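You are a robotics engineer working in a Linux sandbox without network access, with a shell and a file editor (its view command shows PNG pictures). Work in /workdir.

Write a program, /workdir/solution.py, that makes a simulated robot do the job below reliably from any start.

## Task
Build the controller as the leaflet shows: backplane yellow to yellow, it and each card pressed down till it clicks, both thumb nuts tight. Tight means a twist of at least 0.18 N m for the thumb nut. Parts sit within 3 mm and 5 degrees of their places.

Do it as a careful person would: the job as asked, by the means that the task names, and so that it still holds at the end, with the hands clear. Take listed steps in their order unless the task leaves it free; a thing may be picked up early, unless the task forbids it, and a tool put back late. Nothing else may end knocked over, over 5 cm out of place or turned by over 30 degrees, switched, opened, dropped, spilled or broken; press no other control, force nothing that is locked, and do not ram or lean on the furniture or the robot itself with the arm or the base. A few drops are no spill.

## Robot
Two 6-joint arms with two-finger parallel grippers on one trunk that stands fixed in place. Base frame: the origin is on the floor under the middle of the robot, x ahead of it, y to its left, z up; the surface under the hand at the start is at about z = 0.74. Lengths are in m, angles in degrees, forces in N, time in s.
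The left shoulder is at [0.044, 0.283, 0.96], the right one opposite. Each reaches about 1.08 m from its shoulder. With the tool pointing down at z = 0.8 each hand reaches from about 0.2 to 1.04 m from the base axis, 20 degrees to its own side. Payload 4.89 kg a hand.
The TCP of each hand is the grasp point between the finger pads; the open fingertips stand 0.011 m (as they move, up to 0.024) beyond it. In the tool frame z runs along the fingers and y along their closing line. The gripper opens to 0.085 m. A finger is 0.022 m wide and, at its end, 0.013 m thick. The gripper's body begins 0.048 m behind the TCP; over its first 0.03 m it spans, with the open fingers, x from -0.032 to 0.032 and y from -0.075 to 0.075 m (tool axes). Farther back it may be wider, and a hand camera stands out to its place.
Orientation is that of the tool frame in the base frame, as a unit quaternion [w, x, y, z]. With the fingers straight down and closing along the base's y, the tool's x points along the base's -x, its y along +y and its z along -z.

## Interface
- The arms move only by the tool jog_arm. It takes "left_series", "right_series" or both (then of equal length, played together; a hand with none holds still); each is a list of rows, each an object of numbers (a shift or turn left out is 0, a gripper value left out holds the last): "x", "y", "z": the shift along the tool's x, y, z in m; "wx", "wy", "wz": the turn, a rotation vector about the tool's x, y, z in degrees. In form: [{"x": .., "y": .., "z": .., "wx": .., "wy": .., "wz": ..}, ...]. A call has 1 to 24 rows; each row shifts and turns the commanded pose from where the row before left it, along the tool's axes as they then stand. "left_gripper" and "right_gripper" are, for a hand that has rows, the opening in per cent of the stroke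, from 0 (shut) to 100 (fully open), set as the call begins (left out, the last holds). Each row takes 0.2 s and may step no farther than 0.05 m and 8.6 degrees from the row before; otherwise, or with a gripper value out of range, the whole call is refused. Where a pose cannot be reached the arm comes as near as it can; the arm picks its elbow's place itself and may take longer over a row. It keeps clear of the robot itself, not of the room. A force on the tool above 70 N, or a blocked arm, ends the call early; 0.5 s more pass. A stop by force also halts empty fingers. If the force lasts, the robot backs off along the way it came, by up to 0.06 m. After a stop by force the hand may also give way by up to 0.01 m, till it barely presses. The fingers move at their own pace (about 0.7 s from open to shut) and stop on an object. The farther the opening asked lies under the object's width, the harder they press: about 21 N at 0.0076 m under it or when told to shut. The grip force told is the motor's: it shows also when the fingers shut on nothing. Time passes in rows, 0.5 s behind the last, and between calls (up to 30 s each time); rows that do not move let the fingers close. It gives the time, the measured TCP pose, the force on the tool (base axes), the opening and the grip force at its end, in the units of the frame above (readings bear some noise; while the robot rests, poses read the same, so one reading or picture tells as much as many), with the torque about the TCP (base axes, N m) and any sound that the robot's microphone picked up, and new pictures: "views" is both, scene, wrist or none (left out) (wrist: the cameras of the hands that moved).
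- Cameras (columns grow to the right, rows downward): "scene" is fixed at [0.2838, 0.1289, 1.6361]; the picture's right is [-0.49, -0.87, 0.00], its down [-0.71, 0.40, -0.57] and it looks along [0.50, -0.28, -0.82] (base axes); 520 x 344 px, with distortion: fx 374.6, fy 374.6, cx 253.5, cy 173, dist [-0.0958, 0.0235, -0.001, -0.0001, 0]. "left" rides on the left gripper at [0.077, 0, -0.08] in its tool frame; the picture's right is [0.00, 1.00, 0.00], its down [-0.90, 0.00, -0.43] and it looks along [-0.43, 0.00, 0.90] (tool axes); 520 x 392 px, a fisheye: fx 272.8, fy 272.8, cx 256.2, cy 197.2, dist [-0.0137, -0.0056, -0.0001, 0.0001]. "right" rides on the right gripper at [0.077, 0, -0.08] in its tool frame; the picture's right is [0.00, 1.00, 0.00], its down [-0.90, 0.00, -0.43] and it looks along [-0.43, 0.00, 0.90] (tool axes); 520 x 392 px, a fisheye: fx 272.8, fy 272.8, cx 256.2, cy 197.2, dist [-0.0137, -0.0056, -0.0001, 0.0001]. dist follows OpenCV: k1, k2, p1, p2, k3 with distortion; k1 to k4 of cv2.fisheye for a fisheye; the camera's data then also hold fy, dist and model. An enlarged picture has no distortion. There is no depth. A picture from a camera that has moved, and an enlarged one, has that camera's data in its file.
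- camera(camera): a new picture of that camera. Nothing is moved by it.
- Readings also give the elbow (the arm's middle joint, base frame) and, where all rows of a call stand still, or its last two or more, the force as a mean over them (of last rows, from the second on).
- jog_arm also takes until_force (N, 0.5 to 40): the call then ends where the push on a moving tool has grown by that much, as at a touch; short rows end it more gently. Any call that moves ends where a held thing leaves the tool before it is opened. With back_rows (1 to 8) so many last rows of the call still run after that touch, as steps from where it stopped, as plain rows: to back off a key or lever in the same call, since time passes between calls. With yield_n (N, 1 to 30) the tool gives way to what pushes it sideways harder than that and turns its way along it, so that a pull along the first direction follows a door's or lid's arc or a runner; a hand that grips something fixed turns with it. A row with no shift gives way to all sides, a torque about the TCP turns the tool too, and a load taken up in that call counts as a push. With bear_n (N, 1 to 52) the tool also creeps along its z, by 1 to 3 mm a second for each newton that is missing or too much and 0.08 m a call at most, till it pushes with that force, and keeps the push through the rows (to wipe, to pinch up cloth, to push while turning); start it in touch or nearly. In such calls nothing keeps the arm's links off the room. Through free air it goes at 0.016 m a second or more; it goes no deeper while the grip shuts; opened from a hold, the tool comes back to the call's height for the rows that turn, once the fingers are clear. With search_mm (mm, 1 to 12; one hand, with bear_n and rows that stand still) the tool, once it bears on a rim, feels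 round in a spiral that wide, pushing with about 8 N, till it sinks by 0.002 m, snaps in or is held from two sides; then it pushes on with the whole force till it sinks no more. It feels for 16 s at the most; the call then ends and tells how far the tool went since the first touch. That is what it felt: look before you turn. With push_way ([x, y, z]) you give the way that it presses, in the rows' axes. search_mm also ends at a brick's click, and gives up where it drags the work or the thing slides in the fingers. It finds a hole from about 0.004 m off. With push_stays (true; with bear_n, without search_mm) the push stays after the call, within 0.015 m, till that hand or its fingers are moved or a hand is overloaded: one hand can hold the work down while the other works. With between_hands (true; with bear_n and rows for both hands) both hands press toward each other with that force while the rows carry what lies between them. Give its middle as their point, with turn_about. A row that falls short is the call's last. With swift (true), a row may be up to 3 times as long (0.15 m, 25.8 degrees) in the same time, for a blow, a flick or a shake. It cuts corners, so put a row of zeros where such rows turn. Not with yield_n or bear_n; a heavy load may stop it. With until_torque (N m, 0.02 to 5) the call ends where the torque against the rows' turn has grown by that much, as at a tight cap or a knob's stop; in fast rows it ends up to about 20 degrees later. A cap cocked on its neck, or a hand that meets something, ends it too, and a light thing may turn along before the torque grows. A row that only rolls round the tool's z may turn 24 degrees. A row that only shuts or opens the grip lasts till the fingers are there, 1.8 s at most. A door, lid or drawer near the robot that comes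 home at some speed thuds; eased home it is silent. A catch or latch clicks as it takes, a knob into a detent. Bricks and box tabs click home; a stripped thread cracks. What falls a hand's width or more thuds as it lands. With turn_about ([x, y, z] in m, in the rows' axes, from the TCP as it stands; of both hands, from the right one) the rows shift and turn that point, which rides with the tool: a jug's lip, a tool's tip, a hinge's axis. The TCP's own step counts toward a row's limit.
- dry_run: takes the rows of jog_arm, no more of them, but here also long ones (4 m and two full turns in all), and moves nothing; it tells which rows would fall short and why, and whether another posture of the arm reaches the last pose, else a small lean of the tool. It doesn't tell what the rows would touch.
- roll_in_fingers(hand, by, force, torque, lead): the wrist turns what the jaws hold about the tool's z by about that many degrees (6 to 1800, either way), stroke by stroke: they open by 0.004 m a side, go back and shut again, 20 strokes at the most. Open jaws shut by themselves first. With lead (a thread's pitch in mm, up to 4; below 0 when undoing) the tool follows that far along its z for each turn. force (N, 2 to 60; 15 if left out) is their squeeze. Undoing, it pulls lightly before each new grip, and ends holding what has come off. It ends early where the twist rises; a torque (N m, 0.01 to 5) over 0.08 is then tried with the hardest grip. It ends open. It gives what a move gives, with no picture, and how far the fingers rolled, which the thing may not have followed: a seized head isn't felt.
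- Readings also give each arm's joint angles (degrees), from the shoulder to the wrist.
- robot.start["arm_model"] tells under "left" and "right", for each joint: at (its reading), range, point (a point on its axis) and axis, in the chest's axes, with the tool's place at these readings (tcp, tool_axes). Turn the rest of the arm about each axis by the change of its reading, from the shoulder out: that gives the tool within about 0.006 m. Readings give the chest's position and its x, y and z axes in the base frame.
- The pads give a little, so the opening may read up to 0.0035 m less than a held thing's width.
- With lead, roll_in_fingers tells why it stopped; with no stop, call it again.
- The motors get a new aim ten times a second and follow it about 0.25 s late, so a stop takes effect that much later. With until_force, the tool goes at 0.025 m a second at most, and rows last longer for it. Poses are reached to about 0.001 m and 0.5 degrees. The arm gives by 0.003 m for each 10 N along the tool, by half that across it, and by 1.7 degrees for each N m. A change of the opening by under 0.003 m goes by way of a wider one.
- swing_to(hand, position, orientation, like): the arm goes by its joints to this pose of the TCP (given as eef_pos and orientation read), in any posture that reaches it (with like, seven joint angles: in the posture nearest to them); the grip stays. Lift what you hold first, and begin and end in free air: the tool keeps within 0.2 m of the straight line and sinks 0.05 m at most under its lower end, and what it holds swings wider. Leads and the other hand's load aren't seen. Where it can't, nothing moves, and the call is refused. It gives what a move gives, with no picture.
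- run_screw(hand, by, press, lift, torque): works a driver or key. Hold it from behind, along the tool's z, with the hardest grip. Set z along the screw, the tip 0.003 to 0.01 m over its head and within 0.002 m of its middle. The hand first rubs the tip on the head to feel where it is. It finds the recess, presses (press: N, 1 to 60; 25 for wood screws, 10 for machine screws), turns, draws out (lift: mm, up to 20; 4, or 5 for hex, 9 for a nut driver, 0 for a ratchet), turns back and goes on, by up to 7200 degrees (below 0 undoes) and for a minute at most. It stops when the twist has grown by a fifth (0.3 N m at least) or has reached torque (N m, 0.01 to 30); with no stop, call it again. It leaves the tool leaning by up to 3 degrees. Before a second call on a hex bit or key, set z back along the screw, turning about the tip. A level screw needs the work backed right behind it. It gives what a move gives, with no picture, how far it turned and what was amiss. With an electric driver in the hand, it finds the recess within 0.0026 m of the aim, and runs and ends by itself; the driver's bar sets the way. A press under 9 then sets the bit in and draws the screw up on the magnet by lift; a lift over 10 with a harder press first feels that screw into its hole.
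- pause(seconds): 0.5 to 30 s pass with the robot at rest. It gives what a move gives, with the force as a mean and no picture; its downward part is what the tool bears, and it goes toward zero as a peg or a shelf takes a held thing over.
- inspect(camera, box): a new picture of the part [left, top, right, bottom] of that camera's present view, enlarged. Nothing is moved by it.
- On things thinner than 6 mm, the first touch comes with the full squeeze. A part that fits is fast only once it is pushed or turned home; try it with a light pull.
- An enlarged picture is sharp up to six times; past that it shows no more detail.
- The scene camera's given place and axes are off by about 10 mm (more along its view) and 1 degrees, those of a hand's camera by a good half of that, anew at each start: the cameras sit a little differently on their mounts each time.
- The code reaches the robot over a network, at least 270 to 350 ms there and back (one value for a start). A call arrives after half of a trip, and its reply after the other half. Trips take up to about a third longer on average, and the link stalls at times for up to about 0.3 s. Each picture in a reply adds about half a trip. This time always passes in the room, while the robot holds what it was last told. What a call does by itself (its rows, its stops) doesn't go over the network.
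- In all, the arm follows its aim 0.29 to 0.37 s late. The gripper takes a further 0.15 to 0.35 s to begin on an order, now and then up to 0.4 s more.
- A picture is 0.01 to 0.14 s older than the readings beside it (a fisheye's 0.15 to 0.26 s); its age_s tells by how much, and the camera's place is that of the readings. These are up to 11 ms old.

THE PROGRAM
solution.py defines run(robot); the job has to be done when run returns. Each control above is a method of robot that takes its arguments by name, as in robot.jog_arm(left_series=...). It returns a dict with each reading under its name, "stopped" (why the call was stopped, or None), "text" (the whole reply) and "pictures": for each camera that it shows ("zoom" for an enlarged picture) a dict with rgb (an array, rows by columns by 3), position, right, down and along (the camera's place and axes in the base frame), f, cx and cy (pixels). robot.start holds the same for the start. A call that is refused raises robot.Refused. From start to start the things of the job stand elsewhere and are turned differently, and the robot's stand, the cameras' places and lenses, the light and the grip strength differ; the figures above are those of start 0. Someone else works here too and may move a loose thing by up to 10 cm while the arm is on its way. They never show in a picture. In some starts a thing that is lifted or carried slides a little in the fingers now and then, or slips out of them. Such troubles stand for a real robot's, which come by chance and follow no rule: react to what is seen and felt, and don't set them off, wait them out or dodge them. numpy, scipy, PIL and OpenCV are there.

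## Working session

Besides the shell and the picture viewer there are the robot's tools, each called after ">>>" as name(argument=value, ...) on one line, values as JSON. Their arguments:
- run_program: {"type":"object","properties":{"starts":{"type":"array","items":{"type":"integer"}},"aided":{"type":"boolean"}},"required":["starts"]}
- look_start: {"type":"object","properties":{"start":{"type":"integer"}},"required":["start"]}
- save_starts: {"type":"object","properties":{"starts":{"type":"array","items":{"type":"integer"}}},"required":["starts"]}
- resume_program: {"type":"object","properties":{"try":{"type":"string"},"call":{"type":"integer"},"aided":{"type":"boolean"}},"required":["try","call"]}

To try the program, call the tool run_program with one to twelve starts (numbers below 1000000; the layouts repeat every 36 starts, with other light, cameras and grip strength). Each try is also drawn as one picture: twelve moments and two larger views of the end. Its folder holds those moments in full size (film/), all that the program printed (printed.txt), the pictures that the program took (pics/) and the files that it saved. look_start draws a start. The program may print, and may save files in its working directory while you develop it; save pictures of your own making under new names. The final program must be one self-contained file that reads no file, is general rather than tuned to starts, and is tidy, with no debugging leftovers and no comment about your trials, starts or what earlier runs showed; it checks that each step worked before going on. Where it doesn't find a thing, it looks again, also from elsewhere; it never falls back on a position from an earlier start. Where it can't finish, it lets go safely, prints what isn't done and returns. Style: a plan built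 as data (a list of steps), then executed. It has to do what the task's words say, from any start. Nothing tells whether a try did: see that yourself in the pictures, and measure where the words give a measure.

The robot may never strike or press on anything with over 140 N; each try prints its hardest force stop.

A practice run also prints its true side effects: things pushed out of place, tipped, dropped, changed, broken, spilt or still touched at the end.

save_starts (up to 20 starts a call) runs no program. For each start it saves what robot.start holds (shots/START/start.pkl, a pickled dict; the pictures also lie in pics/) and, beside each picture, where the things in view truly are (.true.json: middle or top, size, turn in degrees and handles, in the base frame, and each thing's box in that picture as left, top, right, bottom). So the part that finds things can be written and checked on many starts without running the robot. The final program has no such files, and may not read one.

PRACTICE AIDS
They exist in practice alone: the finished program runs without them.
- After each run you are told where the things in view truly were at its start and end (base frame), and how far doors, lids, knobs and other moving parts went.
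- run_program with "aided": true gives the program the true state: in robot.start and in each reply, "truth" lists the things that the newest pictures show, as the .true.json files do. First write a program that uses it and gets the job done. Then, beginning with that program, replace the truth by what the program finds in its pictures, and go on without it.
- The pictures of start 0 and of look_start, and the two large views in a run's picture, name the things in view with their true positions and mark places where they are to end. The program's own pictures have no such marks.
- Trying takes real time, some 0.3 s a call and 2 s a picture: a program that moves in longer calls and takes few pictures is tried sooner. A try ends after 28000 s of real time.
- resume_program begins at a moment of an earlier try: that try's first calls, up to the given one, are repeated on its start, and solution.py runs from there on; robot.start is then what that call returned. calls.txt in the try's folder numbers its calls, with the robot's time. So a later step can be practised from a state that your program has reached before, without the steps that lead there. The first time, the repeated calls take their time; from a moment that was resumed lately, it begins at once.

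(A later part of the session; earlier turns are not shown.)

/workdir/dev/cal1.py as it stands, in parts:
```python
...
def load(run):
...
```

```bash
cd /workdir && cat dev/common.py dev/e4.py dev/cal1.py dev/lay.py tools/*.py; ls runs; python3 tools/tab.py | head -80
```

```text
import pickle
LOG=[]
def save(): pickle.dump(LOG,open('log.pkl','wb'))
def Z(n,cx=256,cy=197): return [cx-n//2,cy-n//2,cx+n//2,cy+n//2]
def brief(a,tag=''):
    r=a.reply
    extra=[l[:150] for l in r['text'].split('\n') if not l.startswith(('time','left_','right_','chest','left joints','right joints','stopped in'))]
    print(tag,'t',r['time'],'cmd',a.T[:3,3].round(1),'d',offset(a.T,a.measured)[:3].round(1),'F',a.force,'T',a.read('wrist_torque'),'w',round(a.width,1),'STOP' if r['stopped'] else '',*extra)
def shot(a,box=None,tag='',cam=None):
    cam=cam or a.side
    r=a.robot.camera(camera=cam) if box is None else a.robot.inspect(camera=cam,box=[int(b) for b in box])
    LOG.append(dict(kind='pic',side=a.side,tag=tag,T=a.T.copy(),p=a.T[:3,3]/1000,R=a.T[:3,:3].copy(),width=a.width,pic=r['pictures']['zoom' if box is not None else cam]));save()
def truth_of(robot):
    out={}
    t=robot.start['truth']; t=t['things'] if isinstance(t,dict) else t
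    for k in t: out.setdefault(k['name'],[]).append(k)
    return out
def vantage(side,target,dist,yaw,aim=8):
    for lean in range(0,50,5):
        d=np.asarray(target)-SHOULDER[side]; h=np.arctan2(d[1],d[0])
        T=turn(lean*np.sin(h),-lean*np.cos(h),0)@pose(yaw=yaw)@DOWN
        ray=(T@MOUNT@turn(x=aim))[:3,2]
        T[:3,3]=np.asarray(target)-ray*dist-(T@MOUNT)[:3,3]
        T[2,3]=max(T[2,3],900)
        if posture(side,T).possible: return T
def run(robot):
    tr=truth_of(robot);LOG.append(dict(kind='truth',truth=tr))
    P=lambda n,i=0: np.array(tr[n][i]['centre'])*1000
    A={s:Arm(robot,s) for s in SIDES};R,L=A['right'],A['left']
    park={'left':pose(520,480,1050)@DOWN,'right':pose(520,-480,1050)@DOWN}
    L.move(park['left'],rest=2);shot(L,Z(340),'fing')
    for y in (-520,-260):
        R.move(pose(790,y,1050)@DOWN,rest=2);shot(R,None,'survey')
    shot(R,[100,20,300,220],'offc');shot(R,[156,192,356,392],'offc')
    bp=P('backplane');bp[2]=745
    for yaw in (0,80,160,-80):
        T=vantage('right',bp,260,yaw)
        if T is not None: R.move(T,rest=2);shot(R,Z(260),'bp')
    def look(a,p,d,yaw,tag,z=260):
        T=vantage(a.side,p,d,yaw)
        if T is not None: a.move(raised(T,max(0,960-T[2,3])),T,rest=2);shot(a,Z(z),tag);a.move(raised(T,max(0,960-T[2,3])),rest=0)
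    st=(P('fan cassette')+P('air filter'))/2
    look(R,st,260,0,'stand');look(R,st,260,60,'stand')
    look(R,P('card cage'),320,20,'cage',300);look(R,P('card cage'),320,90,'cage',300)
    if P('retaining bar')[1]<-50: look(R,P('retaining bar'),300,15,'bar',300)
    for i in range(len(tr['thumb nut'])):
        if P('thumb nut',i)[1]<0: look(R,P('thumb nut',i),220,15,'nut',160)
    R.move(pose(750,-300,1050)@turn(y=-35)@DOWN,rest=2);shot(R,[156,60,356,260],'leaflet')
    R.move(park['right'],rest=2);shot(R,Z(340),'fing')
    R.grip(40);R.grip(40);shot(R,Z(340),'fing')
    for y in (260,0):
        L.move(pose(790,y,1050)@DOWN,rest=2);shot(L,None,'survey')
    rk=(P('white plug-in card')+P('blue plug-in card'))/2
    for yaw in (0,80,-160,-80): look(L,rk,270,yaw,'rack',300)
    look(L,P('card cage'),320,-30,'cage',300)
    if P('retaining bar')[1]>=-50: look(L,P('retaining bar'),300,-15,'bar',300)
    for i in range(len(tr['thumb nut'])):
        if P('thumb nut',i)[1]>=0: look(L,P('thumb nut',i),220,-15,'nut',160)
    L.move(park['left'],rest=2,opening=40);shot(L,Z(340),'fing')
"""multi-start calibration of dims with the production fitter pieces"""
import pickle,sys,glob
for f in sorted(glob.glob('/workdir/src/[a-d]*.py')): exec(open(f).read())
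np.set_printoptions(suppress=True,precision=2,linewidth=170)
class FakeArm:
    def __init__(s,side): s.side=side;s.mount=MOUNT.copy()
def load(run):
    L=pickle.load(open(f'/workdir/runs/{run}/log.pkl','rb'));arms={s:FakeArm(s) for s in SIDES};V=[]
    for l in L:
        if l['kind']!='pic':continue
        a=arms[l['side']];p=l['pic'];T=l['T'].copy()
        Rp=Rotation.from_matrix(np.c_[p['right'],p['down'],p['along']]@MOUNT[:3,:3].T)
        T[:3,:3]=Rotation.concatenate([Rp,Rp,Rotation.from_matrix(T[:3,:3])]).mean().as_matrix()
        a.T=T;a.width=l['width'];v=View(a,p);v.tag=l['tag'];v.raw=p['rgb'];v.T0=T.copy();V.append(v)
    return L[0].get('truth'),arms,V
def tpose(t,bottom=None):
    c=np.array(t['centre'])*1000;return pose(c[0],c[1],bottom if bottom else t['foot_top_z'][0]*1000,t['yaw'])
def draw(view,shown,things,scale=1,gamma=1):
    im=cv2.resize(view.raw[:,:,::-1],None,fx=scale,fy=scale,interpolation=cv2.INTER_CUBIC).copy()
    if gamma!=1: im=(255*(im/255.)**gamma).astype('uint8')
    for t in shown:
        P=apply(view.frame_of(t),t.shape.pieces);P=(P[:,:1]+(P[:,1:]-P[:,:1])*np.linspace(0,1,5)[:,None]).reshape(-1,3)
        P=P[view.clear(P,things)]
        for u in (view.project(P)+.5)*scale-.5:
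            if 0<=u[0]<im.shape[1]-1 and 0<=u[1]<im.shape[0]-1: im[int(u[1]+.5),int(u[0]+.5)]=(255,0,255)
    return im
sys.path.insert(0,'/workdir/tools')
from mont import mont
import json,glob
for f in sorted(glob.glob('/workdir/src/[a-e]*.py')): exec(open(f).read())
np.set_printoptions(suppress=True,precision=1,linewidth=170)
def layout(n):
    T={}
    for f in glob.glob(f'/workdir/shots/{n}/pics/*.true.json'):
        for t in json.load(open(f))['things']:
            c=np.array(t['centre'])*1000;T[(t['name'],round(c[0]),round(c[1]))]=pose(c[0],c[1],round(t['foot_top_z'][0]*1000),t['yaw'])
    W={}
    for (k,_,_),p in T.items(): W.setdefault(k.replace(' plug-in card',''),[]).append(p)
    return W
import sys,glob
parts=sorted(glob.glob('/workdir/src/*.py'))
extra=sys.argv[1:]
if extra: parts=[p for p in parts if not p.endswith('z_run.py')]
open('/workdir/solution.py','w').write((''.join(open(p).read() for p in parts+extra)).rstrip()+'\n')
import sys,pickle,cv2
sys.path.insert(0,'/workdir/tools')
from mont import mont
L=pickle.load(open(sys.argv[1]+'/log.pkl','rb'))
P=[l for l in L if l['kind']=='pic']
idx=[int(a) for a in sys.argv[5:]] or range(len(P))
ims=[]
for i in idx:
    im=P[i]['pic']['rgb'][:,:,::-1].copy(); cv2.putText(im,str(i)+' '+P[i]['tag'],(4,16),0,0.5,(0,255,255),1); ims.append(im)
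mont(ims,sys.argv[2],int(sys.argv[3]),float(sys.argv[4]))
print(len(P))
import sys,cv2,numpy as np
def mont(files,out,cols=3,scale=1.0):
    ims=[cv2.imread(f) if isinstance(f,str) else f for f in files]
    if scale!=1: ims=[cv2.resize(i,None,fx=scale,fy=scale,interpolation=cv2.INTER_AREA if scale<1 else cv2.INTER_CUBIC) for i in ims]
    h=max(i.shape[0] for i in ims); w=max(i.shape[1] for i in ims)
    rows=(len(ims)+cols-1)//cols
    M=np.zeros((rows*h,cols*w,3),np.uint8)
    for k,i in enumerate(ims):
        M[k//cols*h:k//cols*h+i.shape[0],k%cols*w:k%cols*w+i.shape[1]]=i
    cv2.imwrite(out,M)
if __name__=='__main__':
    mont(sys.argv[4:],sys.argv[1],int(sys.argv[2]),float(sys.argv[3]))
import json,glob,pickle,numpy as np
for s in list(range(38))+[72,73]:
    th={}
    for c in ['scene','left','right']:
        for t in json.load(open(f'shots/{s}/pics/000_{c}.true.json'))['things']:
            th[(t['name'],tuple(t['centre']))]=t
    d=pickle.load(open(f'shots/{s}/start.pkl','rb'))
    print('==',s,'L',d['left_eef_pos'],'R',d['right_eef_pos'],'cam',d['pictures']['scene']['position'], d['chest position'])
    o=[]
    for k in sorted(th,key=lambda k:(('card' in k[0] and 'plug' in k[0]),k[0] if 'plug' not in k[0] else '',k[1][1])):
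        t=th[k]
        if 'plug' in k[0]: o.append(f"{k[0][:3]}{t['centre'][0]:.3f},{t['centre'][1]:.3f},{t['yaw']:.0f},{t['size'][0]*1000:.0f}")
        else: o.append(f"{k[0][:8]} {t['centre'][0]:.3f},{t['centre'][1]:.3f},{t['centre'][2]:.3f},{t['yaw']:.0f}")
    print('   ',' | '.join(o))
002_start1
005_start0
006_start0
007_start0
008_start0
009_start0
010_start0
011_start0
012_start0
013_start0
014_start0
015_start0
016_start0
017_start0
018_start0
019_start0
020_start12
020_start2
020_start5
020_start7
== 0 L [0.5983, 0.225, 1.1002] R [0.6593, -0.3113, 1.0468] cam [0.2838 0.1289 1.6361] [0.0006, 0.0007, 0.9609]
    air filt 0.860,-0.355,0.792,-90 | backplan 0.705,-0.486,0.746,-53 | card cag 0.712,-0.150,0.799,119 | fan cass 0.860,-0.405,0.792,-90 | retainin 0.885,-0.136,0.745,103 | thumb nu 0.907,0.066,0.747,131 | thumb nu 0.994,0.095,0.747,-70 | whi0.740,0.064,-90,12 | gre0.740,0.098,-90,12 | red0.740,0.129,-90,18 | yel0.740,0.164,-90,17 | gre0.740,0.200,-90,12 | blu0.740,0.234,-90,12
== 1 L [0.6662, 0.3406, 1.0412] R [0.6159, -0.2393, 1.0269] cam [0.6754 0.5958 1.5245] [0.0, 0.0009, 0.9607]
    air filt 0.910,-0.355,0.792,-90 | backplan 0.797,-0.515,0.746,153 | card cag 0.762,-0.164,0.799,-80 | fan cass 0.910,-0.405,0.792,-90 | retainin 0.935,-0.029,0.745,-87 | thumb nu 1.009,0.116,0.747,30 | thumb nu 0.947,0.183,0.747,-48 | whi0.790,0.064,-90,12 | gre0.790,0.098,-90,12 | red0.790,0.129,-90,18 | yel0.790,0.164,-90,17 | gre0.790,0.200,-90,12 | blu0.790,0.234,-90,12
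== 2 L [0.5852, 0.3663, 0.9951] R [0.5404, -0.1457, 1.0926] cam [0.5446 0.4947 1.6313] [-0.0005, -0.0004, 0.9597]
    air filt 0.960,-0.305,0.792,-90 | backplan 0.850,-0.498,0.746,-86 | card cag 0.923,-0.123,0.799,163 | fan cass 0.960,-0.355,0.792,-90 | retainin 0.729,-0.056,0.745,91 | thumb nu 0.944,0.054,0.747,-31 | thumb nu 0.753,0.265,0.747,88 | whi0.840,0.114,-90,12 | gre0.840,0.148,-90,12 | red0.840,0.179,-90,18 | yel0.840,0.214,-90,17 | gre0.840,0.250,-90,12 | blu0.840,0.284,-90,12
== 3 L [0.653, 0.2485, 1.0826] R [0.5169, -0.3246, 1.1014] cam [0.68   0.4477 1.5723] [-0.0004, -0.0001, 0.9604]
    air filt 0.910,-0.455,0.792,-90 | backplan 0.758,-0.489,0.746,-81 | card cag 0.894,-0.214,0.799,-93 | fan cass 0.910,-0.505,0.792,-90 | retainin 0.741,-0.222,0.745,107 | thumb nu 0.905,0.122,0.747,-175 | thumb nu 0.933,0.196,0.747,-121 | whi0.790,-0.036,-90,12 | gre0.790,-0.002,-90,12 | red0.790,0.029,-90,18 | yel0.790,0.064,-90,17 | gre0.790,0.100,-90,12 | blu0.790,0.134,-90,12
== 4 L [0.5261, 0.1944, 1.0919] R [0.5892, -0.351, 1.0328] cam [0.5409 0.6679 1.8463] [-0.0001, -0.0009, 0.9602]
    air filt 0.860,-0.405,0.792,-90 | backplan 0.683,-0.544,0.746,-31 | card cag 0.698,-0.233,0.799,98 | fan cass 0.860,-0.455,0.792,-90 | retainin 0.860,-0.141,0.745,-114 | thumb nu 1.006,-0.242,0.747,142 | thumb nu 1.009,-0.069,0.747,-154 | whi0.740,0.014,-90,12 | gre0.740,0.048,-90,12 | red0.740,0.079,-90,18 | yel0.740,0.114,-90,17 | gre0.740,0.150,-90,12 | blu0.740,0.184,-90,12
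== 5 L [0.5338, 0.1712, 1.0522] R [0.6365, -0.3784, 1.091] cam [0.5305 0.5692 1.4768] [0.0007, -0.0003, 0.96]
    air filt 0.860,-0.355,0.792,-90 | backplan 0.697,-0.446,0.746,-64 | card cag 0.726,-0.148,0.799,-102 | fan cass 0.860,-0.405,0.792,-90 | retainin 0.893,-0.100,0.745,96 | thumb nu 0.901,-0.279,0.747,177 | thumb nu 0.939,0.246,0.747,-172 | whi0.740,0.064,-90,12 | gre0.740,0.098,-90,12 | red0.740,0.129,-90,18 | yel0.740,0.164,-90,17 | gre0.740,0.200,-90,12 | blu0.740,0.234,-90,12
== 6 L [0.5413, 0.146, 1.0479] R [0.5399, -0.363, 1.0888] cam [ 0.691  -1.0302  1.3649] [-0.0003, -0.0006, 0.9593]
    air filt 0.860,-0.505,0.792,-90 | backplan 0.695,-0.540,0.746,113 | card cag 0.774,-0.271,0.799,-90 | fan cass 0.860,-0.555,0.792,-90 | retainin 0.931,-0.310,0.745,114 | thumb nu 0.908,-0.114,0.747,-80 | thumb nu 0.643,-0.013,0.747,0 | whi0.740,-0.086,-90,12 | gre0.740,-0.052,-90,12 | red0.740,-0.021,-90,18 | yel0.740,0.014,-90,17 | gre0.740,0.050,-90,12 | blu0.740,0.084,-90,12
== 7 L [0.5425, 0.2643, 1.0243] R [0.6702, -0.2454, 1.0171] cam [ 0.5581 -0.1132  1.8487] [-0.0001, -0.0001, 0.9604]
    air filt 0.860,-0.305,0.792,-90 | backplan 0.747,-0.492,0.746,-89 | card cag 0.843,-0.166,0.799,11 | fan cass 0.860,-0.355,0.792,-90 | retainin 0.936,0.166,0.745,100 | thumb nu 0.652,0.037,0.747,-133 | thumb nu 0.758,0.042,0.747,-109 | whi0.740,0.114,-90,12 | gre0.740,0.148,-90,12 | red0.740,0.179,-90,18 | yel0.740,0.214,-90,17 | gre0.740,0.250,-90,12 | blu0.740,0.284,-90,12
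== 8 L [0.6423, 0.2571, 1.0206] R [0.6995, -0.25, 1.0133] cam [0.6122 0.4349 1.6039] [-0.0005, -0.0001, 0.9594]
    air filt 0.910,-0.405,0.792,-90 | backplan 0.735,-0.441,0.746,-158 | card cag 0.906,-0.193,0.799,-176 | fan cass 0.910,-0.455,0.792,-90 | retainin 0.692,-0.210,0.745,-101 | thumb nu 0.683,0.166,0.747,-151 | thumb nu 0.903,0.257,0.747,-73 | whi0.790,0.014,-90,12 | gre0.790,0.048,-90,12 | red0.790,0.079,-90,18 | yel0.790,0.114,-90,17 | gre0.790,0.150,-90,12 | blu0.790,0.184,-90,12
== 9 L [0.536, 0.1649, 1.024] R [0.5246, -0.3611, 1.0739] cam [0.3917 0.0826 1.7223] [-0.0001, -0.0005, 0.9602]
    air filt 0.960,-0.505,0.792,-90 | backplan 0.825,-0.677,0.746,-14 | card cag 0.822,-0.287,0.799,-84 | fan cass 0.960,-0.555,0.792,-90 | retainin 0.966,-0.218,0.745,-75 | thumb nu 0.734,0.040,0.747,-47 | thumb nu 0.836,0.160,0.747,114 | whi0.840,-0.086,-90,12 | gre0.840,-0.052,-90,12 | red0.840,-0.021,-90,18 | yel0.840,0.014,-90,17 | gre0.840,0.050,-90,12 | blu0.840,0.084,-90,12
== 10 L [0.6481, 0.2445, 1.0741] R [0.5234, -0.1985, 1.0615] cam [ 0.802  -0.908   1.4588] [-0.0003, 0.0004, 0.9602]
    air filt 0.960,-0.355,0.792,-90 | backplan 0.849,-0.522,0.746,9 | card cag 0.842,-0.106,0.799,-90 | fan cass 0.960,-0.405,0.792,-90 | retainin 1.028,-0.199,0.745,-68 | thumb nu 0.966,0.165,0.747,-54 | thumb nu 0.733,0.171,0.747,-70 | whi0.840,0.064,-90,12 | gre0.840,0.098,-90,12 | red0.840,0.129,-90,18 | yel0.840,0.164,-90,17 | gre0.840,0.200,-90,12 | blu0.840,0.234,-90,12
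== 11 L [0.6608, 0.2293, 1.0317] R [0.6676, -0.3563, 1.0763] cam [0.4028 0.2562 1.634 ] [-0.0002, 0.0003, 0.9603]
    air filt 0.860,-0.455,0.792,-90 | backplan 0.657,-0.476,0.746,85 | card cag 0.698,-0.216,0.799,-83 | fan cass 0.860,-0.505,0.792,-90 | retainin 0.899,-0.294,0.745,116 | thumb nu 0.878,-0.095,0.747,-123 | thumb nu 0.857,0.191,0.747,159 | whi0.740,-0.036,-90,12 | gre0.740,-0.002,-90,12 | red0.740,0.029,-90,18 | yel0.740,0.064,-90,17 | gre0.740,0.100,-90,12 | blu0.740,0.134,-90,12
== 12 L [0.5449, 0.1296, 1.0229] R [0.5638, -0.2341, 1.0225] cam [0.7254 0.4898 1.4979] [0.0007, -0.0008, 0.9584]
    air filt 0.960,-0.455,0.792,-90 | backplan 0.788,-0.526,0.746,19 | card cag 0.790,-0.281,0.799,93 | fan cass 0.960,-0.505,0.792,-90 | retainin 0.960,-0.147,0.745,97 | thumb nu 1.018,-0.053,0.747,3 | thumb nu 0.726,0.177,0.747,119 | whi0.840,-0.036,-90,12 | gre0.840,-0.002,-90,12 | red0.840,0.029,-90,18 | yel0.840,0.064,-90,17 | gre0.840,0.100,-90,12 | blu0.840,0.134,-90,12
== 13 L [0.519, 0.2071, 1.0557] R [0.6947, -0.3612, 1.0381] cam [0.5098 0.474  1.5086] [0.0006, 0.0003, 0.9595]
    air filt 0.910,-0.355,0.792,-90 | backplan 0.821,-0.518,0.746,-162 | card cag 0.789,-0.138,0.799,-76 | fan cass 0.910,-0.405,0.792,-90 | retainin 0.960,-0.074,0.745,-90 | thumb nu 0.642,-0.006,0.747,134 | thumb nu 0.668,0.062,0.747,-113 | whi0.790,0.064,-90,12 | gre0.790,0.098,-90,12 | red0.790,0.129,-90,18 | yel0.790,0.164,-90,17 | gre0.790,0.200,-90,12 | blu0.790,0.234,-90,12
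== 14 L [0.5274, 0.1927, 1.0522] R [0.6578, -0.3974, 1.1012] cam [0.7371 0.615  1.3912] [0.0008, -0.0007, 0.9606]
    air filt 0.910,-0.455,0.792,-90 | backplan 0.733,-0.515,0.746,14 | card cag 0.821,-0.241,0.799,-76 | fan cass 0.910,-0.505,0.792,-90 | retainin 1.010,-0.252,0.745,98 | thumb nu 0.683,-0.187,0.747,79 | thumb nu 0.675,0.154,0.747,146 | whi0.790,-0.036,-90,12 | gre0.790,-0.002,-90,12 | red0.790,0.029,-90,18 | yel0.790,0.064,-90,17 | gre0.790,0.100,-90,12 | blu0.790,0.134,-90,12
== 15 L [0.5859, 0.2519, 1.0527] R [0.6978, -0.2998, 1.0035] cam [0.2123 0.6962 2.2147] [-0.0001, 0.0003, 0.9591]
    air filt 0.910,-0.355,0.792,-90 | backplan 0.719,-0.413,0.746,108 | card cag 0.810,-0.102,0.799,-77 | fan cass 0.910,-0.405,0.792,-90 | retainin 0.934,-0.195,0.745,-90 | thumb nu 0.977,-0.153,0.747,-77 | thumb nu 0.671,-0.130,0.747,3 | whi0.790,0.064,-90,12 | gre0.790,0.098,-90,12 | red0.790,0.129,-90,18 | yel0.790,0.164,-90,17 | gre0.790,0.200,-90,12 | blu0.790,0.234,-90,12
== 16 L [0.6088, 0.2346, 1.0389] R [0.5079, -0.2356, 1.0938] cam [ 0.2888 -0.9694  1.8978] [-0.0011, -0.0008, 0.9601]
    air filt 0.860,-0.455,0.792,-90 | backplan 0.708,-0.612,0.746,-69 | card cag 0.719,-0.212,0.799,-81 | fan cass 0.860,-0.505,0.792,-90 | retainin 0.862,-0.274,0.745,86 | thumb nu 0.836,-0.065,0.747,-34 | thumb nu 0.904,0.018,0.747,11 | whi0.740,-0.036,-90,12 | gre0.740,-0.002,-90,12 | red0.740,0.029,-90,18 | yel0.740,0.064,-90,17 | gre0.740,0.100,-90,12 | blu0.740,0.134,-90,12
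== 17 L [0.5416, 0.1453, 1.0528] R [0.5264, -0.2752, 1.0189] cam [0.5342 0.5278 1.4197] [0.0002, 0.0005, 0.96]
    air filt 0.910,-0.405,0.792,-90 | backplan 0.759,-0.533,0.746,-178 | card cag 0.792,-0.189,0.799,-99 | fan cass 0.910,-0.455,0.792,-90 | retainin 0.931,-0.142,0.745,83 | thumb nu 0.953,-0.311,0.747,-93 | thumb nu 0.937,0.179,0.747,-98 | whi0.790,0.014,-90,12 | gre0.790,0.048,-90,12 | red0.790,0.079,-90,18 | yel0.790,0.114,-90,17 | gre0.790,0.150,-90,12 | blu0.790,0.184,-90,12
== 18 L [0.6271, 0.2886, 1.0808] R [0.5815, -0.1865, 1.0727] cam [ 0.6311 -0.7462  1.5547] [-0.0001, 0.0007, 0.961]
    air filt 0.910,-0.305,0.792,-90 | backplan 0.802,-0.490,0.746,179 | card cag 0.769,-0.129,0.799,87 | fan cass 0.910,-0.355,0.792,-90 | retainin 0.915,0.068,0.745,88 | thumb nu 1.044,0.209,0.747,-26 | thumb nu 0.841,0.365,0.747,-169 | whi0.790,0.114,-90,12 | gre0.790,0.148,-90,12 | red0.790,0.179,-90,18 | yel0.790,0.214,-90,17 | gre0.790,0.250,-90,12 | blu0.790,0.284,-90,12
== 19 L [0.6431, 0.4466, 1.0049] R [0.6526, -0.2233, 1.0157] cam [ 0.527  -0.2104  1.7685] [0.0004, -0.0006, 0.9606]
    air filt 0.960,-0.305,0.792,-90 | backplan 0.815,-0.340,0.746,-106 | card cag 0.836,-0.055,0.799,-93 | fan cass 0.960,-0.355,0.792,-90 | retainin 0.956,-0.021,0.745,-94 | thumb nu 0.754,0.203,0.747,145 | thumb nu 0.944,0.311,0.747,-34 | whi0.840,0.114,-90,12 | gre0.840,0.148,-90,12 | red0.840,0.179,-90,18 | yel0.840,0.214,-90,17 | gre0.840,0.250,-90,12 | blu0.840,0.284,-90,12
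== 20 L [0.6725, 0.2158, 1.0121] R [0.6061, -0.2373, 0.9947] cam [ 0.7218 -0.8435  1.495 ] [0.0005, 0.0014, 0.9601]
    air filt 0.960,-0.405,0.792,-90 | backplan 0.771,-0.474,0.746,97 | card cag 0.841,-0.151,0.799,-90 | fan cass 0.960,-0.455,0.792,-90 | retainin 1.005,-0.098,0.745,-72 | thumb nu 0.748,-0.167,0.747,85 | thumb nu 0.743,-0.025,0.747,54 | whi0.840,0.014,-90,12 | gre0.840,0.048,-90,12 | red0.840,0.079,-90,18 | yel0.840,0.114,-90,17 | gre0.840,0.150,-90,12 | blu0.840,0.184,-90,12
== 21 L [0.599, 0.2087, 1.0158] R [0.641, -0.3544, 1.0847] cam [0.3868 0.166  1.6675] [0.0003, 0.0, 0.9593]
    air filt 0.910,-0.455,0.792,-90 | backplan 0.823,-0.630,0.746,32 | card cag 0.792,-0.243,0.799,-82 | fan cass 0.910,-0.505,0.792,-90 | retainin 0.895,-0.214,0.745,-91 | thumb nu 0.966,-0.084,0.747,-46 | thumb nu 0.952,0.033,0.747,163 | whi0.790,-0.036,-90,12 | gre0.790,-0.002,-90,12 | red0.790,0.029,-90,18 | yel0.790,0.064,-90,17 | gre0.790,0.100,-90,12 | blu0.790,0.134,-90,12
== 22 L [0.6189, 0.263, 0.9971] R [0.6958, -0.2339, 1.0052] cam [0.2896 0.3058 1.5743] [0.0013, -0.0006, 0.9595]
    air filt 0.860,-0.405,0.792,-90 | backplan 0.688,-0.517,0.746,38 | card cag 0.750,-0.199,0.799,-80 | fan cass 0.860,-0.455,0.792,-90 | retainin 0.810,-0.028,0.745,180 | thumb nu 0.933,-0.283,0.747,131 | thumb nu 0.890,0.097,0.747,-166 | whi0.740,0.014,-90,12 | gre0.740,0.048,-90,12 | red0.740,0.079,-90,18 | yel0.740,0.114,-90,17 | gre0.740,0.150,-90,12 | blu0.740,0.184,-90,12
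== 23 L [0.6611, 0.3448, 1.0363] R [0.5291, -0.1829, 1.0582] cam [ 0.4601 -0.6421  1.5859] [-0.0002, 0.0002, 0.9589]
    air filt 0.910,-0.305,0.792,-90 | backplan 0.726,-0.434,0.746,-76 | card cag 0.802,-0.073,0.799,-87 | fan cass 0.910,-0.355,0.792,-90 | retainin 0.910,-0.142,0.745,-86 | thumb nu 1.010,0.007,0.747,-101 | thumb nu 0.920,0.146,0.747,-141 | whi0.790,0.114,-90,12 | gre0.790,0.148,-90,12 | red0.790,0.179,-90,18 | yel0.790,0.214,-90,17 | gre0.790,0.250,-90,12 | blu0.790,0.284,-90,12
== 24 L [0.5507, 0.1074, 1.0033] R [0.5725, -0.2887, 1.04] cam [ 0.5786 -0.7583  1.6247] [-0.0008, 0.001, 0.9602]
    air filt 0.860,-0.405,0.792,-90 | backplan 0.704,-0.501,0.746,-69 | card cag 0.709,-0.234,0.799,105 | fan cass 0.860,-0.455,0.792,-90 | retainin 0.880,-0.212,0.745,-97 | thumb nu 0.947,-0.277,0.747,-106 | thumb nu 0.941,-0.108,0.747,167 | whi0.740,0.014,-90,12 | gre0.740,0.048,-90,12 | red0.740,0.079,-90,18 | yel0.740,0.114,-90,17 | gre0.740,0.150,-90,12 | blu0.740,0.184,-90,12
== 25 L [0.5547, 0.2148, 1.1012] R [0.6012, -0.2461, 1.03] cam [0.5843 0.4636 1.5661] [-0.0001, -0.0002, 0.9595]
    air filt 0.860,-0.355,0.792,-90 | backplan 0.713,-0.398,0.746,-60 | card cag 0.707,-0.120,0.799,95 | fan cass 0.860,-0.405,0.792,-90 | retainin 0.955,-0.186,0.745,103 | thumb nu 0.868,0.014,0.747,128 | thumb nu 0.848,0.214,0.747,-89 | whi0.740,0.064,-90,12 | gre0.740,0.098,-90,12 | red0.740,0.129,-90,18 | yel0.740,0.164,-90,17 | gre0.740,0.200,-90,12 | blu0.740,0.234,-90,12
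== 26 L [0.6505, 0.1202, 1.0249] R [0.6006, -0.3994, 1.0571] cam [ 0.5715 -0.8114  1.6046] [-0.0002, -0.0007, 0.9606]
    air filt 0.910,-0.505,0.792,-90 | backplan 0.764,-0.538,0.746,83 | card cag 0.809,-0.283,0.799,-108 | fan cass 0.910,-0.555,0.792,-90 | retainin 0.951,-0.225,0.745,-84 | thumb nu 0.986,0.017,0.747,170 | thumb nu 0.946,0.107,0.747,22 | whi0.790,-0.086,-90,12 | gre0.790,-0.052,-90,12 | red0.790,-0.021,-90,18 | yel0.790,0.014,-90,17 | gre0.790,0.050,-90,12 | blu0.790,0.084,-90,12
== 27 L [0.5247, 0.1972, 0.9971] R [0.6721, -0.2592, 1.0618] cam [ 0.4508 -0.9203  1.38  ] [0.001, 0.0004, 0.9596]
    air filt 0.860,-0.455,0.792,-90 | backplan 0.704,-0.515,0.746,88 | card cag 0.747,-0.255,0.799,-92 | fan cass 0.860,-0.505,0.792,-90 | retainin 0.888,-0.122,0.745,-96 | thumb nu 0.643,0.171,0.747,91 | thumb nu 0.888,0.174,0.747,-33 | whi0.740,-0.036,-90,12 | gre0.740,-0.002,-90,12 | red0.740,0.029,-90,18 | yel0.740,0.064,-90,17 | gre0.740,0.100,-90,12 | blu0.740,0.134,-90,12
== 28 L [0.5807, 0.2556, 1.0903] R [0.5391, -0.3266, 1.0918] cam [ 0.1467 -0.7192  1.4221] [-0.0001, 0.0001, 0.9605]
    air filt 0.860,-0.355,0.792,-90 | backplan 0.890,-0.529,0.746,-152 | card cag 0.743,-0.115,0.799,-96 | fan cass 0.860,-0.405,0.792,-90 | retainin 0.655,-0.415,0.745,83 | thumb nu 0.871,-0.260,0.747,-78 | thumb nu 0.615,-0.020,0.747,143 | whi0.740,0.064,-90,12 | gre0.740,0.098,-90,12 | red0.740,0.129,-90,18 | yel0.740,0.164,-90,17 | gre0.740,0.200,-90,12 | blu0.740,0.234,-90,12
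== 29 L [0.5344, 0.1685, 1.0904] R [0.5833, -0.2291, 1.034] cam [ 0.5967 -0.8038  1.515 ] [-0.0009, 0.0006, 0.9598]
    air filt 0.860,-0.405,0.792,-90 | backplan 0.693,-0.464,0.746,-86 | card cag 0.727,-0.176,0.799,-80 | fan cass 0.860,-0.455,0.792,-90 | retainin 0.893,-0.220,0.745,-73 | thumb nu 0.869,0.118,0.747,147 | thumb nu 0.758,0.306,0.747,-89 | whi0.740,0.014,-90,12 | gre0.740,0.048,-90,12 | red0.740,0.079,-90,18 | yel0.740,0.114,-90,17 | gre0.740,0.150,-90,12 | blu0.740,0.184,-90,12
== 30 L [0.6372, 0.233, 1.0499] R [0.59, -0.4149, 1.0609] cam [ 0.69   -0.715   1.6442] [0.0002, 0.0005, 0.9607]
    air filt 0.960,-0.455,0.792,-90 | backplan 0.804,-0.495,0.746,-89 | card cag 0.888,-0.207,0.799,-99 | fan cass 0.960,-0.505,0.792,-90 | retainin 1.051,-0.219,0.745,97 | thumb nu 0.759,-0.171,0.747,112 | thumb nu 1.053,0.053,0.747,26 | whi0.840,-0.036,-90,12 | gre0.840,-0.002,-90,12 | red0.840,0.029,-90,18 | yel0.840,0.064,-90,17 | gre0.840,0.100,-90,12 | blu0.840,0.134,-90,12
== 31 L [0.5912, 0.2137, 1.0925] R [0.6012, -0.4305, 1.0101] cam [ 0.3907 -0.8912  1.9945] [0.0003, -0.0004, 0.9599]
    air filt 0.910,-0.455,0.792,-90 | backplan 0.749,-0.606,0.746,-109 | card cag 0.788,-0.278,0.799,88 | fan cass 0.910,-0.505,0.792,-90 | retainin 0.964,-0.209,0.745,98 | thumb nu 0.898,-0.188,0.747,155 | thumb nu 0.690,0.041,0.747,-115 | whi0.790,-0.036,-90,12 | gre0.790,-0.002,-90,12 | red0.790,0.029,-90,18 | yel0.790,0.064,-90,17 | gre0.790,0.100,-90,12 | blu0.790,0.134,-90,12
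== 32 L [0.6046, 0.1801, 1.0923] R [0.6553, -0.4396, 1.105] cam [ 0.5002 -0.0938  1.7999] [-0.0001, 0.0007, 0.9608]
    air filt 0.910,-0.505,0.792,-90 | backplan 0.741,-0.584,0.746,-115 | card cag 0.815,-0.286,0.799,84 | fan cass 0.910,-0.555,0.792,-90 | retainin 0.962,-0.180,0.745,97 | thumb nu 0.889,-0.097,0.747,46 | thumb nu 0.897,0.082,0.747,35 | whi0.790,-0.086,-90,12 | gre0.790,-0.052,-90,12 | red0.790,-0.021,-90,18 | yel0.790,0.014,-90,17 | gre0.790,0.050,-90,12 | blu0.790,0.084,-90,12
== 33 L [0.5092, 0.2314, 1.0614] R [0.6945, -0.2776, 1.0417] cam [0.5522 0.9159 1.615 ] [-0.0008, -0.0005, 0.9593]
    air filt 0.910,-0.355,0.792,-90 | backplan 0.756,-0.479,0.746,-6 | card cag 0.804,-0.167,0.799,-85 | fan cass 0.910,-0.405,0.792,-90 | retainin 0.936,-0.148,0.745,-97 | thumb nu 1.011,-0.003,0.747,176 | thumb nu 0.705,0.016,0.747,-101 | whi0.790,0.064,-90,12 | gre0.790,0.098,-90,12 | red0.790,0.129,-90,18 | yel0.790,0.164,-90,17 | gre0.790,0.200,-90,12 | blu0.790,0.234,-90,12
== 34 L [0.5464, 0.1246, 1.0822] R [0.5019, -0.3181, 0.9995] cam [0.5425 0.3231 1.5937] [0.0003, 0.0003, 0.9604]
    air filt 0.960,-0.505,0.792,-90 | backplan 0.798,-0.561,0.746,-109 | card cag 0.868,-0.298,0.799,-96 | fan cass 0.960,-0.555,0.792,-90 | retainin 1.015,-0.224,0.745,-93 | thumb nu 0.732,-0.170,0.747,113 | thumb nu 0.950,0.035,0.747,-64 | whi0.840,-0.086,-90,12 | gre0.840,-0.052,-90,12 | red0.840,-0.021,-90,18 | yel0.840,0.014,-90,17 | gre0.840,0.050,-90,12 | blu0.840,0.084,-90,12
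== 35 L [0.5269, 0.1903, 1.0935] R [0.6994, -0.3196, 1.0154] cam [0.545  0.5731 1.4299] [-0.0004, 0.0008, 0.9598]
    air filt 0.910,-0.405,0.792,-90 | backplan 0.739,-0.465,0.746,153 | card cag 0.799,-0.206,0.799,-173 | fan cass 0.910,-0.455,0.792,-90 | retainin 0.996,-0.199,0.745,93 | thumb nu 0.731,-0.093,0.747,-72 | thumb nu 0.907,0.253,0.747,-16 | whi0.790,0.014,-90,12 | gre0.790,0.048,-90,12 | red0.790,0.079,-90,18 | yel0.790,0.114,-90,17 | gre0.790,0.150,-90,12 | blu0.790,0.184,-90,12
== 36 L [0.5348, 0.1678, 1.0677] R [0.6543, -0.2572, 1.0982] cam [ 0.8064 -0.8924  1.4645] [-0.0005, -0.0, 0.9598]
    air filt 0.860,-0.355,0.792,-90 | backplan 0.705,-0.486,0.746,-53 | card cag 0.712,-0.150,0.799,119 | fan cass 0.860,-0.405,0.792,-90 | retainin 0.884,-0.137,0.745,103 | thumb nu 0.907,0.066,0.747,131 | thumb nu 0.994,0.095,0.747,-70 | whi0.740,0.064,-90,12 | gre0.740,0.098,-90,12 | red0.740,0.129,-90,18 | yel0.740,0.164,-90,17 | gre0.740,0.200,-90,12 | blu0.740,0.234,-90,12
== 37 L [0.6233, 0.3124, 1.102] R [0.5402, -0.1499, 1.0676] cam [ 0.5034 -0.7985  1.5446] [-0.0002, -0.0008, 0.9606]
    air filt 0.910,-0.355,0.792,-90 | backplan 0.797,-0.515,0.746,153 | card cag 0.762,-0.164,0.799,-80 | fan cass 0.910,-0.405,0.792,-90 | retainin 0.935,-0.029,0.745,-87 | thumb nu 1.009,0.116,0.747,30 | thumb nu 0.947,0.183,0.747,-48 | whi0.790,0.064,-90,12 | gre0.790,0.098,-90,12 | red0.790,0.129,-90,18 | yel0.790,0.164,-90,17 | gre0.790,0.200,-90,12 | blu0.790,0.234,-90,12
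== 72 L [0.6443, 0.2102, 1.0005] R [0.5062, -0.2413, 1.1034] cam [ 0.605  -0.8136  1.5404] [-0.0002, 0.0004, 0.9603]
    air filt 0.860,-0.355,0.792,-90 | backplan 0.705,-0.486,0.746,-53 | card cag 0.712,-0.150,0.799,119 | fan cass 0.860,-0.405,0.792,-90 | retainin 0.884,-0.137,0.745,103 | thumb nu 0.907,0.066,0.747,131 | thumb nu 0.994,0.095,0.747,-70 | whi0.740,0.064,-90,12 | gre0.740,0.098,-90,12 | red0.740,0.129,-90,18 | yel0.740,0.164,-90,17 | gre0.740,0.200,-90,12 | blu0.740,0.234,-90,12
== 73 L [0.6709, 0.2878, 1.0011] R [0.5235, -0.1975, 1.0879] cam [ 0.4321 -0.6428  1.65  ] [0.0005, -0.0004, 0.9599]
    air filt 0.910,-0.355,0.792,-90 | backplan 0.797,-0.514,0.746,153 | card cag 0.762,-0.164,0.799,-80 | fan cass 0.910,-0.405,0.792,-90 | retainin 0.935,-0.029,0.745,-87 | thumb nu 1.009,0.116,0.747,30 | thumb nu 0.947,0.183,0.747,-48 | whi0.790,0.064,-90,12 | gre0.790,0.098,-90,12 | red0.790,0.129,-90,18 | yel0.790,0.164,-90,17 | gre0.790,0.200,-90,12 | blu0.790,0.234,-90,12
```

View /workdir/start0/pics/000_scene.png

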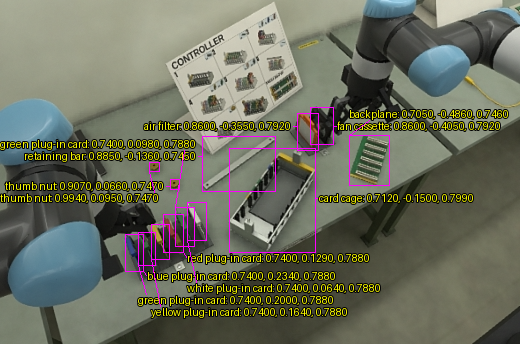

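```bash
cd /workdir && ls runs/019_start0 runs/018_start0 runs/020_start2; cat runs/018_start0/printed.txt | cut -c1-260 | head -60; python3 - <<'E'
import pickle
L=pickle.load(open('runs/020_start2/log.pkl','rb'))
for l in L[1:9]: print(l['tag'],l['pic']['rgb'].shape,{k:v for k,v in l['pic'].items() if k in('f','cx','cy','age_s','model')})
E
```

```text
runs/018_start0:
calls.txt
film
film.png
pics
printed.txt
solution.py

runs/019_start0:
calls.txt
film
film.png
log.pkl
pics
printed.txt
solution.py

runs/020_start2:
calls.txt
film
film.png
log.pkl
pics
printed.txt
solution.py
Traceback (most recent call last):
  File "solution.py", line 282, in run
    L=Arm(robot,'left')
  File "solution.py", line 174, in __init__
    self.resync()
    ~~~~~~~~~~~^^
  File "solution.py", line 195, in resync
    self.T, self.doubt, self.seen_at = self.measured, self.READING.copy(), self.measured
                                       ^^^^^^^^^^^^^
  File "solution.py", line 181, in measured
    w, x, y, z = self.read("orientation")
                 ~~~~~~~~~^^^^^^^^^^^^^^^
  File "solution.py", line 177, in read
    return np.array(self.reply[f"{self.side}_{name}"], float)
                    ~~~~~~~~~~^^^^^^^^^^^^^^^^^^^^^^^
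KeyError: 'left_orientation'
fing (520, 520, 3) {'f': 295.1, 'cx': 260.2, 'cy': 260.2, 'age_s': 0.213}
survey (392, 520, 3) {'f': 272.8, 'cx': 256.2, 'cy': 197.2, 'model': 'fisheye', 'age_s': 0.238}
survey (392, 520, 3) {'f': 272.8, 'cx': 256.2, 'cy': 197.2, 'model': 'fisheye', 'age_s': 0.235}
offc (520, 520, 3) {'f': 520.6, 'cx': 417.2, 'cy': 470.3, 'age_s': 0.245}
offc (520, 520, 3) {'f': 539.9, 'cx': 260.3, 'cy': 11.8, 'age_s': 0.245}
bp (520, 520, 3) {'f': 455.6, 'cx': 260.3, 'cy': 260.3, 'age_s': 0.261}
bp (520, 520, 3) {'f': 455.6, 'cx': 260.3, 'cy': 260.3, 'age_s': 0.236}
bp (520, 520, 3) {'f': 455.6, 'cx': 260.3, 'cy': 260.3, 'age_s': 0.254}
```

```bash
cd /workdir && for r in 017 019; do echo == $r; sed -n '/^def run/,$p' runs/${r}_start0/solution.py | cut -c1-220; cut -c1-230 runs/${r}_start0/printed.txt | tail -32; done
```

```text
== 017
def run(robot):
    C=pose(713,-150.5,740,119)
    (x,y),s=(907,66),124
    L=Arm(robot,'left')
    nut=pose(x,y,740+1.5+23.6,0)@DOWN
    L.move(pose(600,200,1000)@DOWN);L.move(pose(850,80,920)@DOWN,opening=45);L.move(pose(895,70,830)@DOWN);L.move(raised(nut,25));L.feel(nut,5);L.grip(0);brief(L,'shut');L.move(raised(nut,25));L.move(pose(895,70,830)@DOW
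    S=pose(*apply(C,[s,0,118+23.6-1.5]),0)@DOWN
    L.move(raised(S,40));L.move(raised(S,6));shot(L,Z(300),'nut')
    print(L.feel(raised(S,-6),4,step=1.5));brief(L,'on stud')
    L.jog([{'x':0.}]*3,bear_n=5);brief(L,'bear')
    for k in range(3):
        r=L.take(robot.roll_in_fingers(hand='left',by=1800,lead=1.0,torque=0.3));brief(L,'roll');print([l for l in r['text'].split('\n') if not l.startswith(('left_','right_'))], {k:v for k,v in r.items() if not k.starts
        if r['stopped'] or 'twist' in r['text']:break
    L.resync();shot(L,Z(300),'nut')
    L.move(raised(L.T,80))
shut t 413.3 cmd [907.3  66.  765.1] d [ 0.9 -0.2 -0.3] F [-0.3  0.5  1.3] T [ 0.01 -0.03  0.01] w 26.6 
True
on stud t 423.6 cmd [652.9 -42.  883.7] d [ 0.4  0.3 -0. ] F [-0.9  0.2 -0.1] T [0.01 0.03 0.01] w 26.6 STOP
bear t 425.2 cmd [652.9 -42.  883.7] d [ 0.4  0.3 -0. ] F [-1.8  0.3  6.3] T [ 0.08  0.04 -0.01] w 26.6 
roll t 490.1 cmd [652.9 -42.  883.7] d [-1.1 -0.8 -2.8] F [-0.7  0.1 -0.4] T [0.   0.01 0.01] w 40.3  fingers rolled: 1080.0 strokes: 7
['time: 490.1', 'chest position: [0.0006, 0.0007, 0.9609]', 'chest axes: [[1.0, 0.0, 0.0], [0.0, 1.0, 0.0], [0.0, 0.0, 1.0]]', 'fingers rolled: 1080.0', 'strokes: 7'] {'stopped': None, 'time': 490.1, 'chest position': [0.0006, 0.0
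roll t 552.3 cmd [652.9 -42.  883.7] d [ 0.2  0.1 -3.7] F [ 0.7 -0.9  0.2] T [ 0.03 -0.02  0.  ] w 40.3  fingers rolled: 900.0 strokes: 6
['time: 552.3', 'chest position: [0.0006, 0.0007, 0.9609]', 'chest axes: [[1.0, 0.0, 0.0], [0.0, 1.0, 0.0], [0.0, 0.0, 1.0]]', 'fingers rolled: 900.0', 'strokes: 6'] {'stopped': None, 'time': 552.3, 'chest position': [0.0006, 0.00
roll t 622.9 cmd [652.9 -42.  883.7] d [-1.2  0.2 -5.1] F [-0.6  0.6  0.1] T [0.01 0.01 0.01] w 39.9  fingers rolled: 900.0 strokes: 6
['time: 622.9', 'chest position: [0.0006, 0.0007, 0.9609]', 'chest axes: [[1.0, 0.0, 0.0], [0.0, 1.0, 0.0], [0.0, 0.0, 1.0]]', 'fingers rolled: 900.0', 'strokes: 6'] {'stopped': None, 'time': 622.9, 'chest position': [0.0006, 0.00
== 019
def run(robot):
    robot.start=robot.pause(seconds=0.5)
    L=Arm(robot,'left')
    for k in range(3):
        r=L.take(robot.roll_in_fingers(hand='left',by=720,lead=1.0,torque=0.3));brief(L,'roll');print({k:v for k,v in r.items() if not k.startswith(('left_','right_','text','chest'))})
        if r['stopped'] or 'twist' in r['text']:break
    L.resync();shot(L,Z(300),'nut')
    L.grip(0)
    L.move(pose(-35,65,0)@L.T,step=4);brief(L,'drag')
    L.grip(40)
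    L.move(raised(L.T,80))
roll t 659.6 cmd [651.6 -41.1 878.9] d [ 0.9 -0.5 -2. ] F [0.2 0.  1.1] T [0.01 0.01 0.01] w 40.4 STOP fingers rolled: 245.0 strokes: 5 stopped: the twist at the wrist rose to the torque asked for
{'stopped': 'the twist at the wrist rose to the torque asked for', 'time': 659.6, 'fingers rolled': 245.0, 'strokes': 5, 'pictures': {}}
drag t 667.0 cmd [617.5  23.4 876.9] d [-0.1  0.8 -0.5] F [ 3.  -5.3 -0.5] T [-0.01 -0.06  0.03] w 26.4 
```

```bash
cd /workdir && for r in 016; do echo == $r; sed -n '/^def brief/,$p' runs/${r}_start0/solution.py | tail -n +9| cut -c1-260; cut -c1-200 runs/${r}_start0/printed.txt | tail -42; done; cut -c1-200 runs/017_start0/calls.txt | tail -12
```

```text
== 016
def run(robot):
    R=Arm(robot,'right')
    C=pose(713,-151,740,119)
    R.move(raised(R.T,40))
    for name,y,slot,gy,w in (('filter',-355,104,24,8),('fan',-405,78,0,12)):
        part=pose(860,y,745,-90)
        G=pose(0,gy,94-12+24,-90)@DOWN
        if not posture('right',part@G).possible or not posture('right',C@pose(slot,0,6)@G).possible: print('flip');G=G@pose(yaw=180)
        print(posture('right',part@G).roll,posture('right',C@G).roll)
        R.move(raised(part@G,100),opening=26);R.move(raised(part@G,20));R.feel(part@G,8);R.grip(0);brief(R,'shut')
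        R.move(raised(part@G,50),step=15);R.move(raised(part@G,120));brief(R,'lift')
        S=C@pose(slot,0,6)@G
        R.move(raised(S,120));R.move(raised(S,60));shot(R,Z(300),'held')
        print(R.feel(raised(S,6),6));brief(R,'in')
        for k in range(10):
            R.move(raised(R.T,-1),rest=2)
            if R.sounds or R.force[2]>2:brief(R,'push')
            if R.force[2]>8:break
        R.move(raised(R.T,2.5));R.grip(w+4);R.move(raised(S,120))
    bar=pose(885,-136,740,103);G=pose(0,0,1+24,-90)@DOWN@pose(yaw=90)
    R.move(raised(bar@G,170),opening=32);R.move(raised(bar@G,30));R.feel(bar@G,5);R.grip(0);brief(R,'shut')
    R.move(raised(bar@G,140));brief(R,'lift');S=C@pose(0,0,101)@G
    R.move(raised(S,39));R.move(raised(S,22));shot(R,None,'bar');print(R.feel(raised(S,-4),5,step=2));brief(R,'bar down')
    R.grip(30);R.move(raised(S,100));shot(R,Z(300),'bar')
    save()
    for (x,y),s in (((907,66),124),):
        L=Arm(robot,'left');R.move(pose(500,-500,1050)@DOWN)
        nut=pose(x,y,740+1.5+23.6,0)@DOWN
        L.move(raised(nut,150),opening=45);L.move(raised(nut,30));L.feel(nut,5);L.grip(0);brief(L,'shut');L.move(raised(nut,150))
        S=pose(*apply(C,[s,0,118+1.5+23.6]),0)@DOWN
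        L.move(raised(S,40));L.move(raised(S,6));shot(L,Z(300),'nut')
        print(L.feel(raised(S,-6),4,step=1.5));brief(L,'on stud')
flip
4.819487647287112 -161.83247530285243
shut t 300.7 cmd [ 883.9 -355.2  851.2] d [-0.  -0.5  0.5] F [ 1.  -0.1 -0.3] T [0.04 0.02 0.01] w 7.9 
lift t 304.2 cmd [ 883.8 -355.3  970.9] d [-1.1 -1.6 -0.6] F [ 1.1 -0.1 -0.6] T [ 0.    0.   -0.02] w 7.9 
False
in t 315.1 cmd [641.5 -71.7 858. ] d [-0.2 -0.1  0.1] F [-0.7  0.6  0. ] T [ 0.    0.01 -0.01] w 7.9 
push t 322.9 cmd [641.6 -71.6 852.9] d [0.8 0.2 2.3] F [-0.9  0.1  4.5] T [ 0.01  0.04 -0.01] w 7.9 
push t 324.4 cmd [641.6 -71.6 851.9] d [0.9 0.2 3.3] F [-1.2 -0.2  6.7] T [-0.03  0.08  0.  ] w 7.9 
push t 326.0 cmd [641.6 -71.6 850.9] d [0.9 0.2 4.2] F [-1.8 -1.2  9.2] T [-0.03  0.03 -0.02] w 7.9 
flip
8.566614765513997 -162.4514579618478
shut t 341.1 cmd [ 860.1 -404.9  850.8] d [ 0.3  1.1 -1.5] F [ 1.5 -0.2  0.3] T [-0.04  0.    0.01] w 11.9 
lift t 344.6 cmd [ 860.  -405.   970.9] d [-0.2 -0.3 -0.4] F [ 0.4 -0.3 -0.6] T [ 0.02 -0.01 -0.02] w 11.9 
False
in t 355.7 cmd [675.2 -82.8 858. ] d [ 0.1 -0.3  0. ] F [-0.9  0.6 -1. ] T [ 0.01  0.03 -0.05] w 11.9 
push t 366.5 cmd [675.  -82.9 851. ] d [-0.8 -0.4  1.5] F [-3.9  0.   5.4] T [ 0.12  0.02 -0.07] w 11.9 
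push t 368.0 cmd [675.  -82.9 850. ] d [-1.  -0.1  2.5] F [-4.3 -3.   6.7] T [ 0.03 -0.02 -0.02] w 11.9 
push t 369.6 cmd [675.  -82.9 849. ] d [-0.9 -0.3  3.5] F [-4.2 -0.9  9.2] T [ 0.07  0.   -0.07] w 11.9 
shut t 384.4 cmd [ 885.1 -136.   765. ] d [ 0.8  0.  -0.4] F [-0.2 -0.1  0.3] T [ 0.03  0.01 -0.03] w 18.2 
lift t 386.4 cmd [ 885. -136.  905.] d [ 0.1  0.  -0.4] F [-0.8  0.3 -2.4] T [-0.03 -0.02 -0.05] w 18.2 
True
bar down t 393.8 cmd [ 713.  -151.   866.2] d [ 2.1  0.3 -0. ] F [ 0.7  0.3 -0.7] T [-0.01 -0.01  0.02] w 18.2 STOP
Traceback (most recent call last):
  File "solution.py", line 309, in run
    L.move(raised(nut,150),opening=45);L.move(raised(nut,30));L.feel(nut,5);L.grip(0);brief(L,'shut');L.move(raised(nut,150))
    ~~~~~~^^^^^^^^^^^^^^^^^^^^^^^^^^^^
  File "solution.py", line 259, in move
    return self.follow(poses[1:] + [poses[-1]] * rest, opening, **options)
           ~~~~~~~~~~~^^^^^^^^^^^^^^^^^^^^^^^^^^^^^^^^^^^^^^^^^^^^^^^^^^^^
  File "solution.py", line 241, in follow
    raise Trouble(f"the {self.side} arm was held up ({stop or 'out of reach'})")
<run_path>.Trouble: the left arm was held up (out of reach)
231 416.0 s jog_arm
232 417.7 s jog_arm
233 420.1 s jog_arm
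234 421.5 s jog_arm
235 421.8 s inspect
236 423.6 s jog_arm
237 425.2 s jog_arm
238 490.1 s roll_in_fingers
239 552.3 s roll_in_fingers
240 622.9 s roll_in_fingers
241 623.2 s inspect
242 625.0 s jog_arm
```

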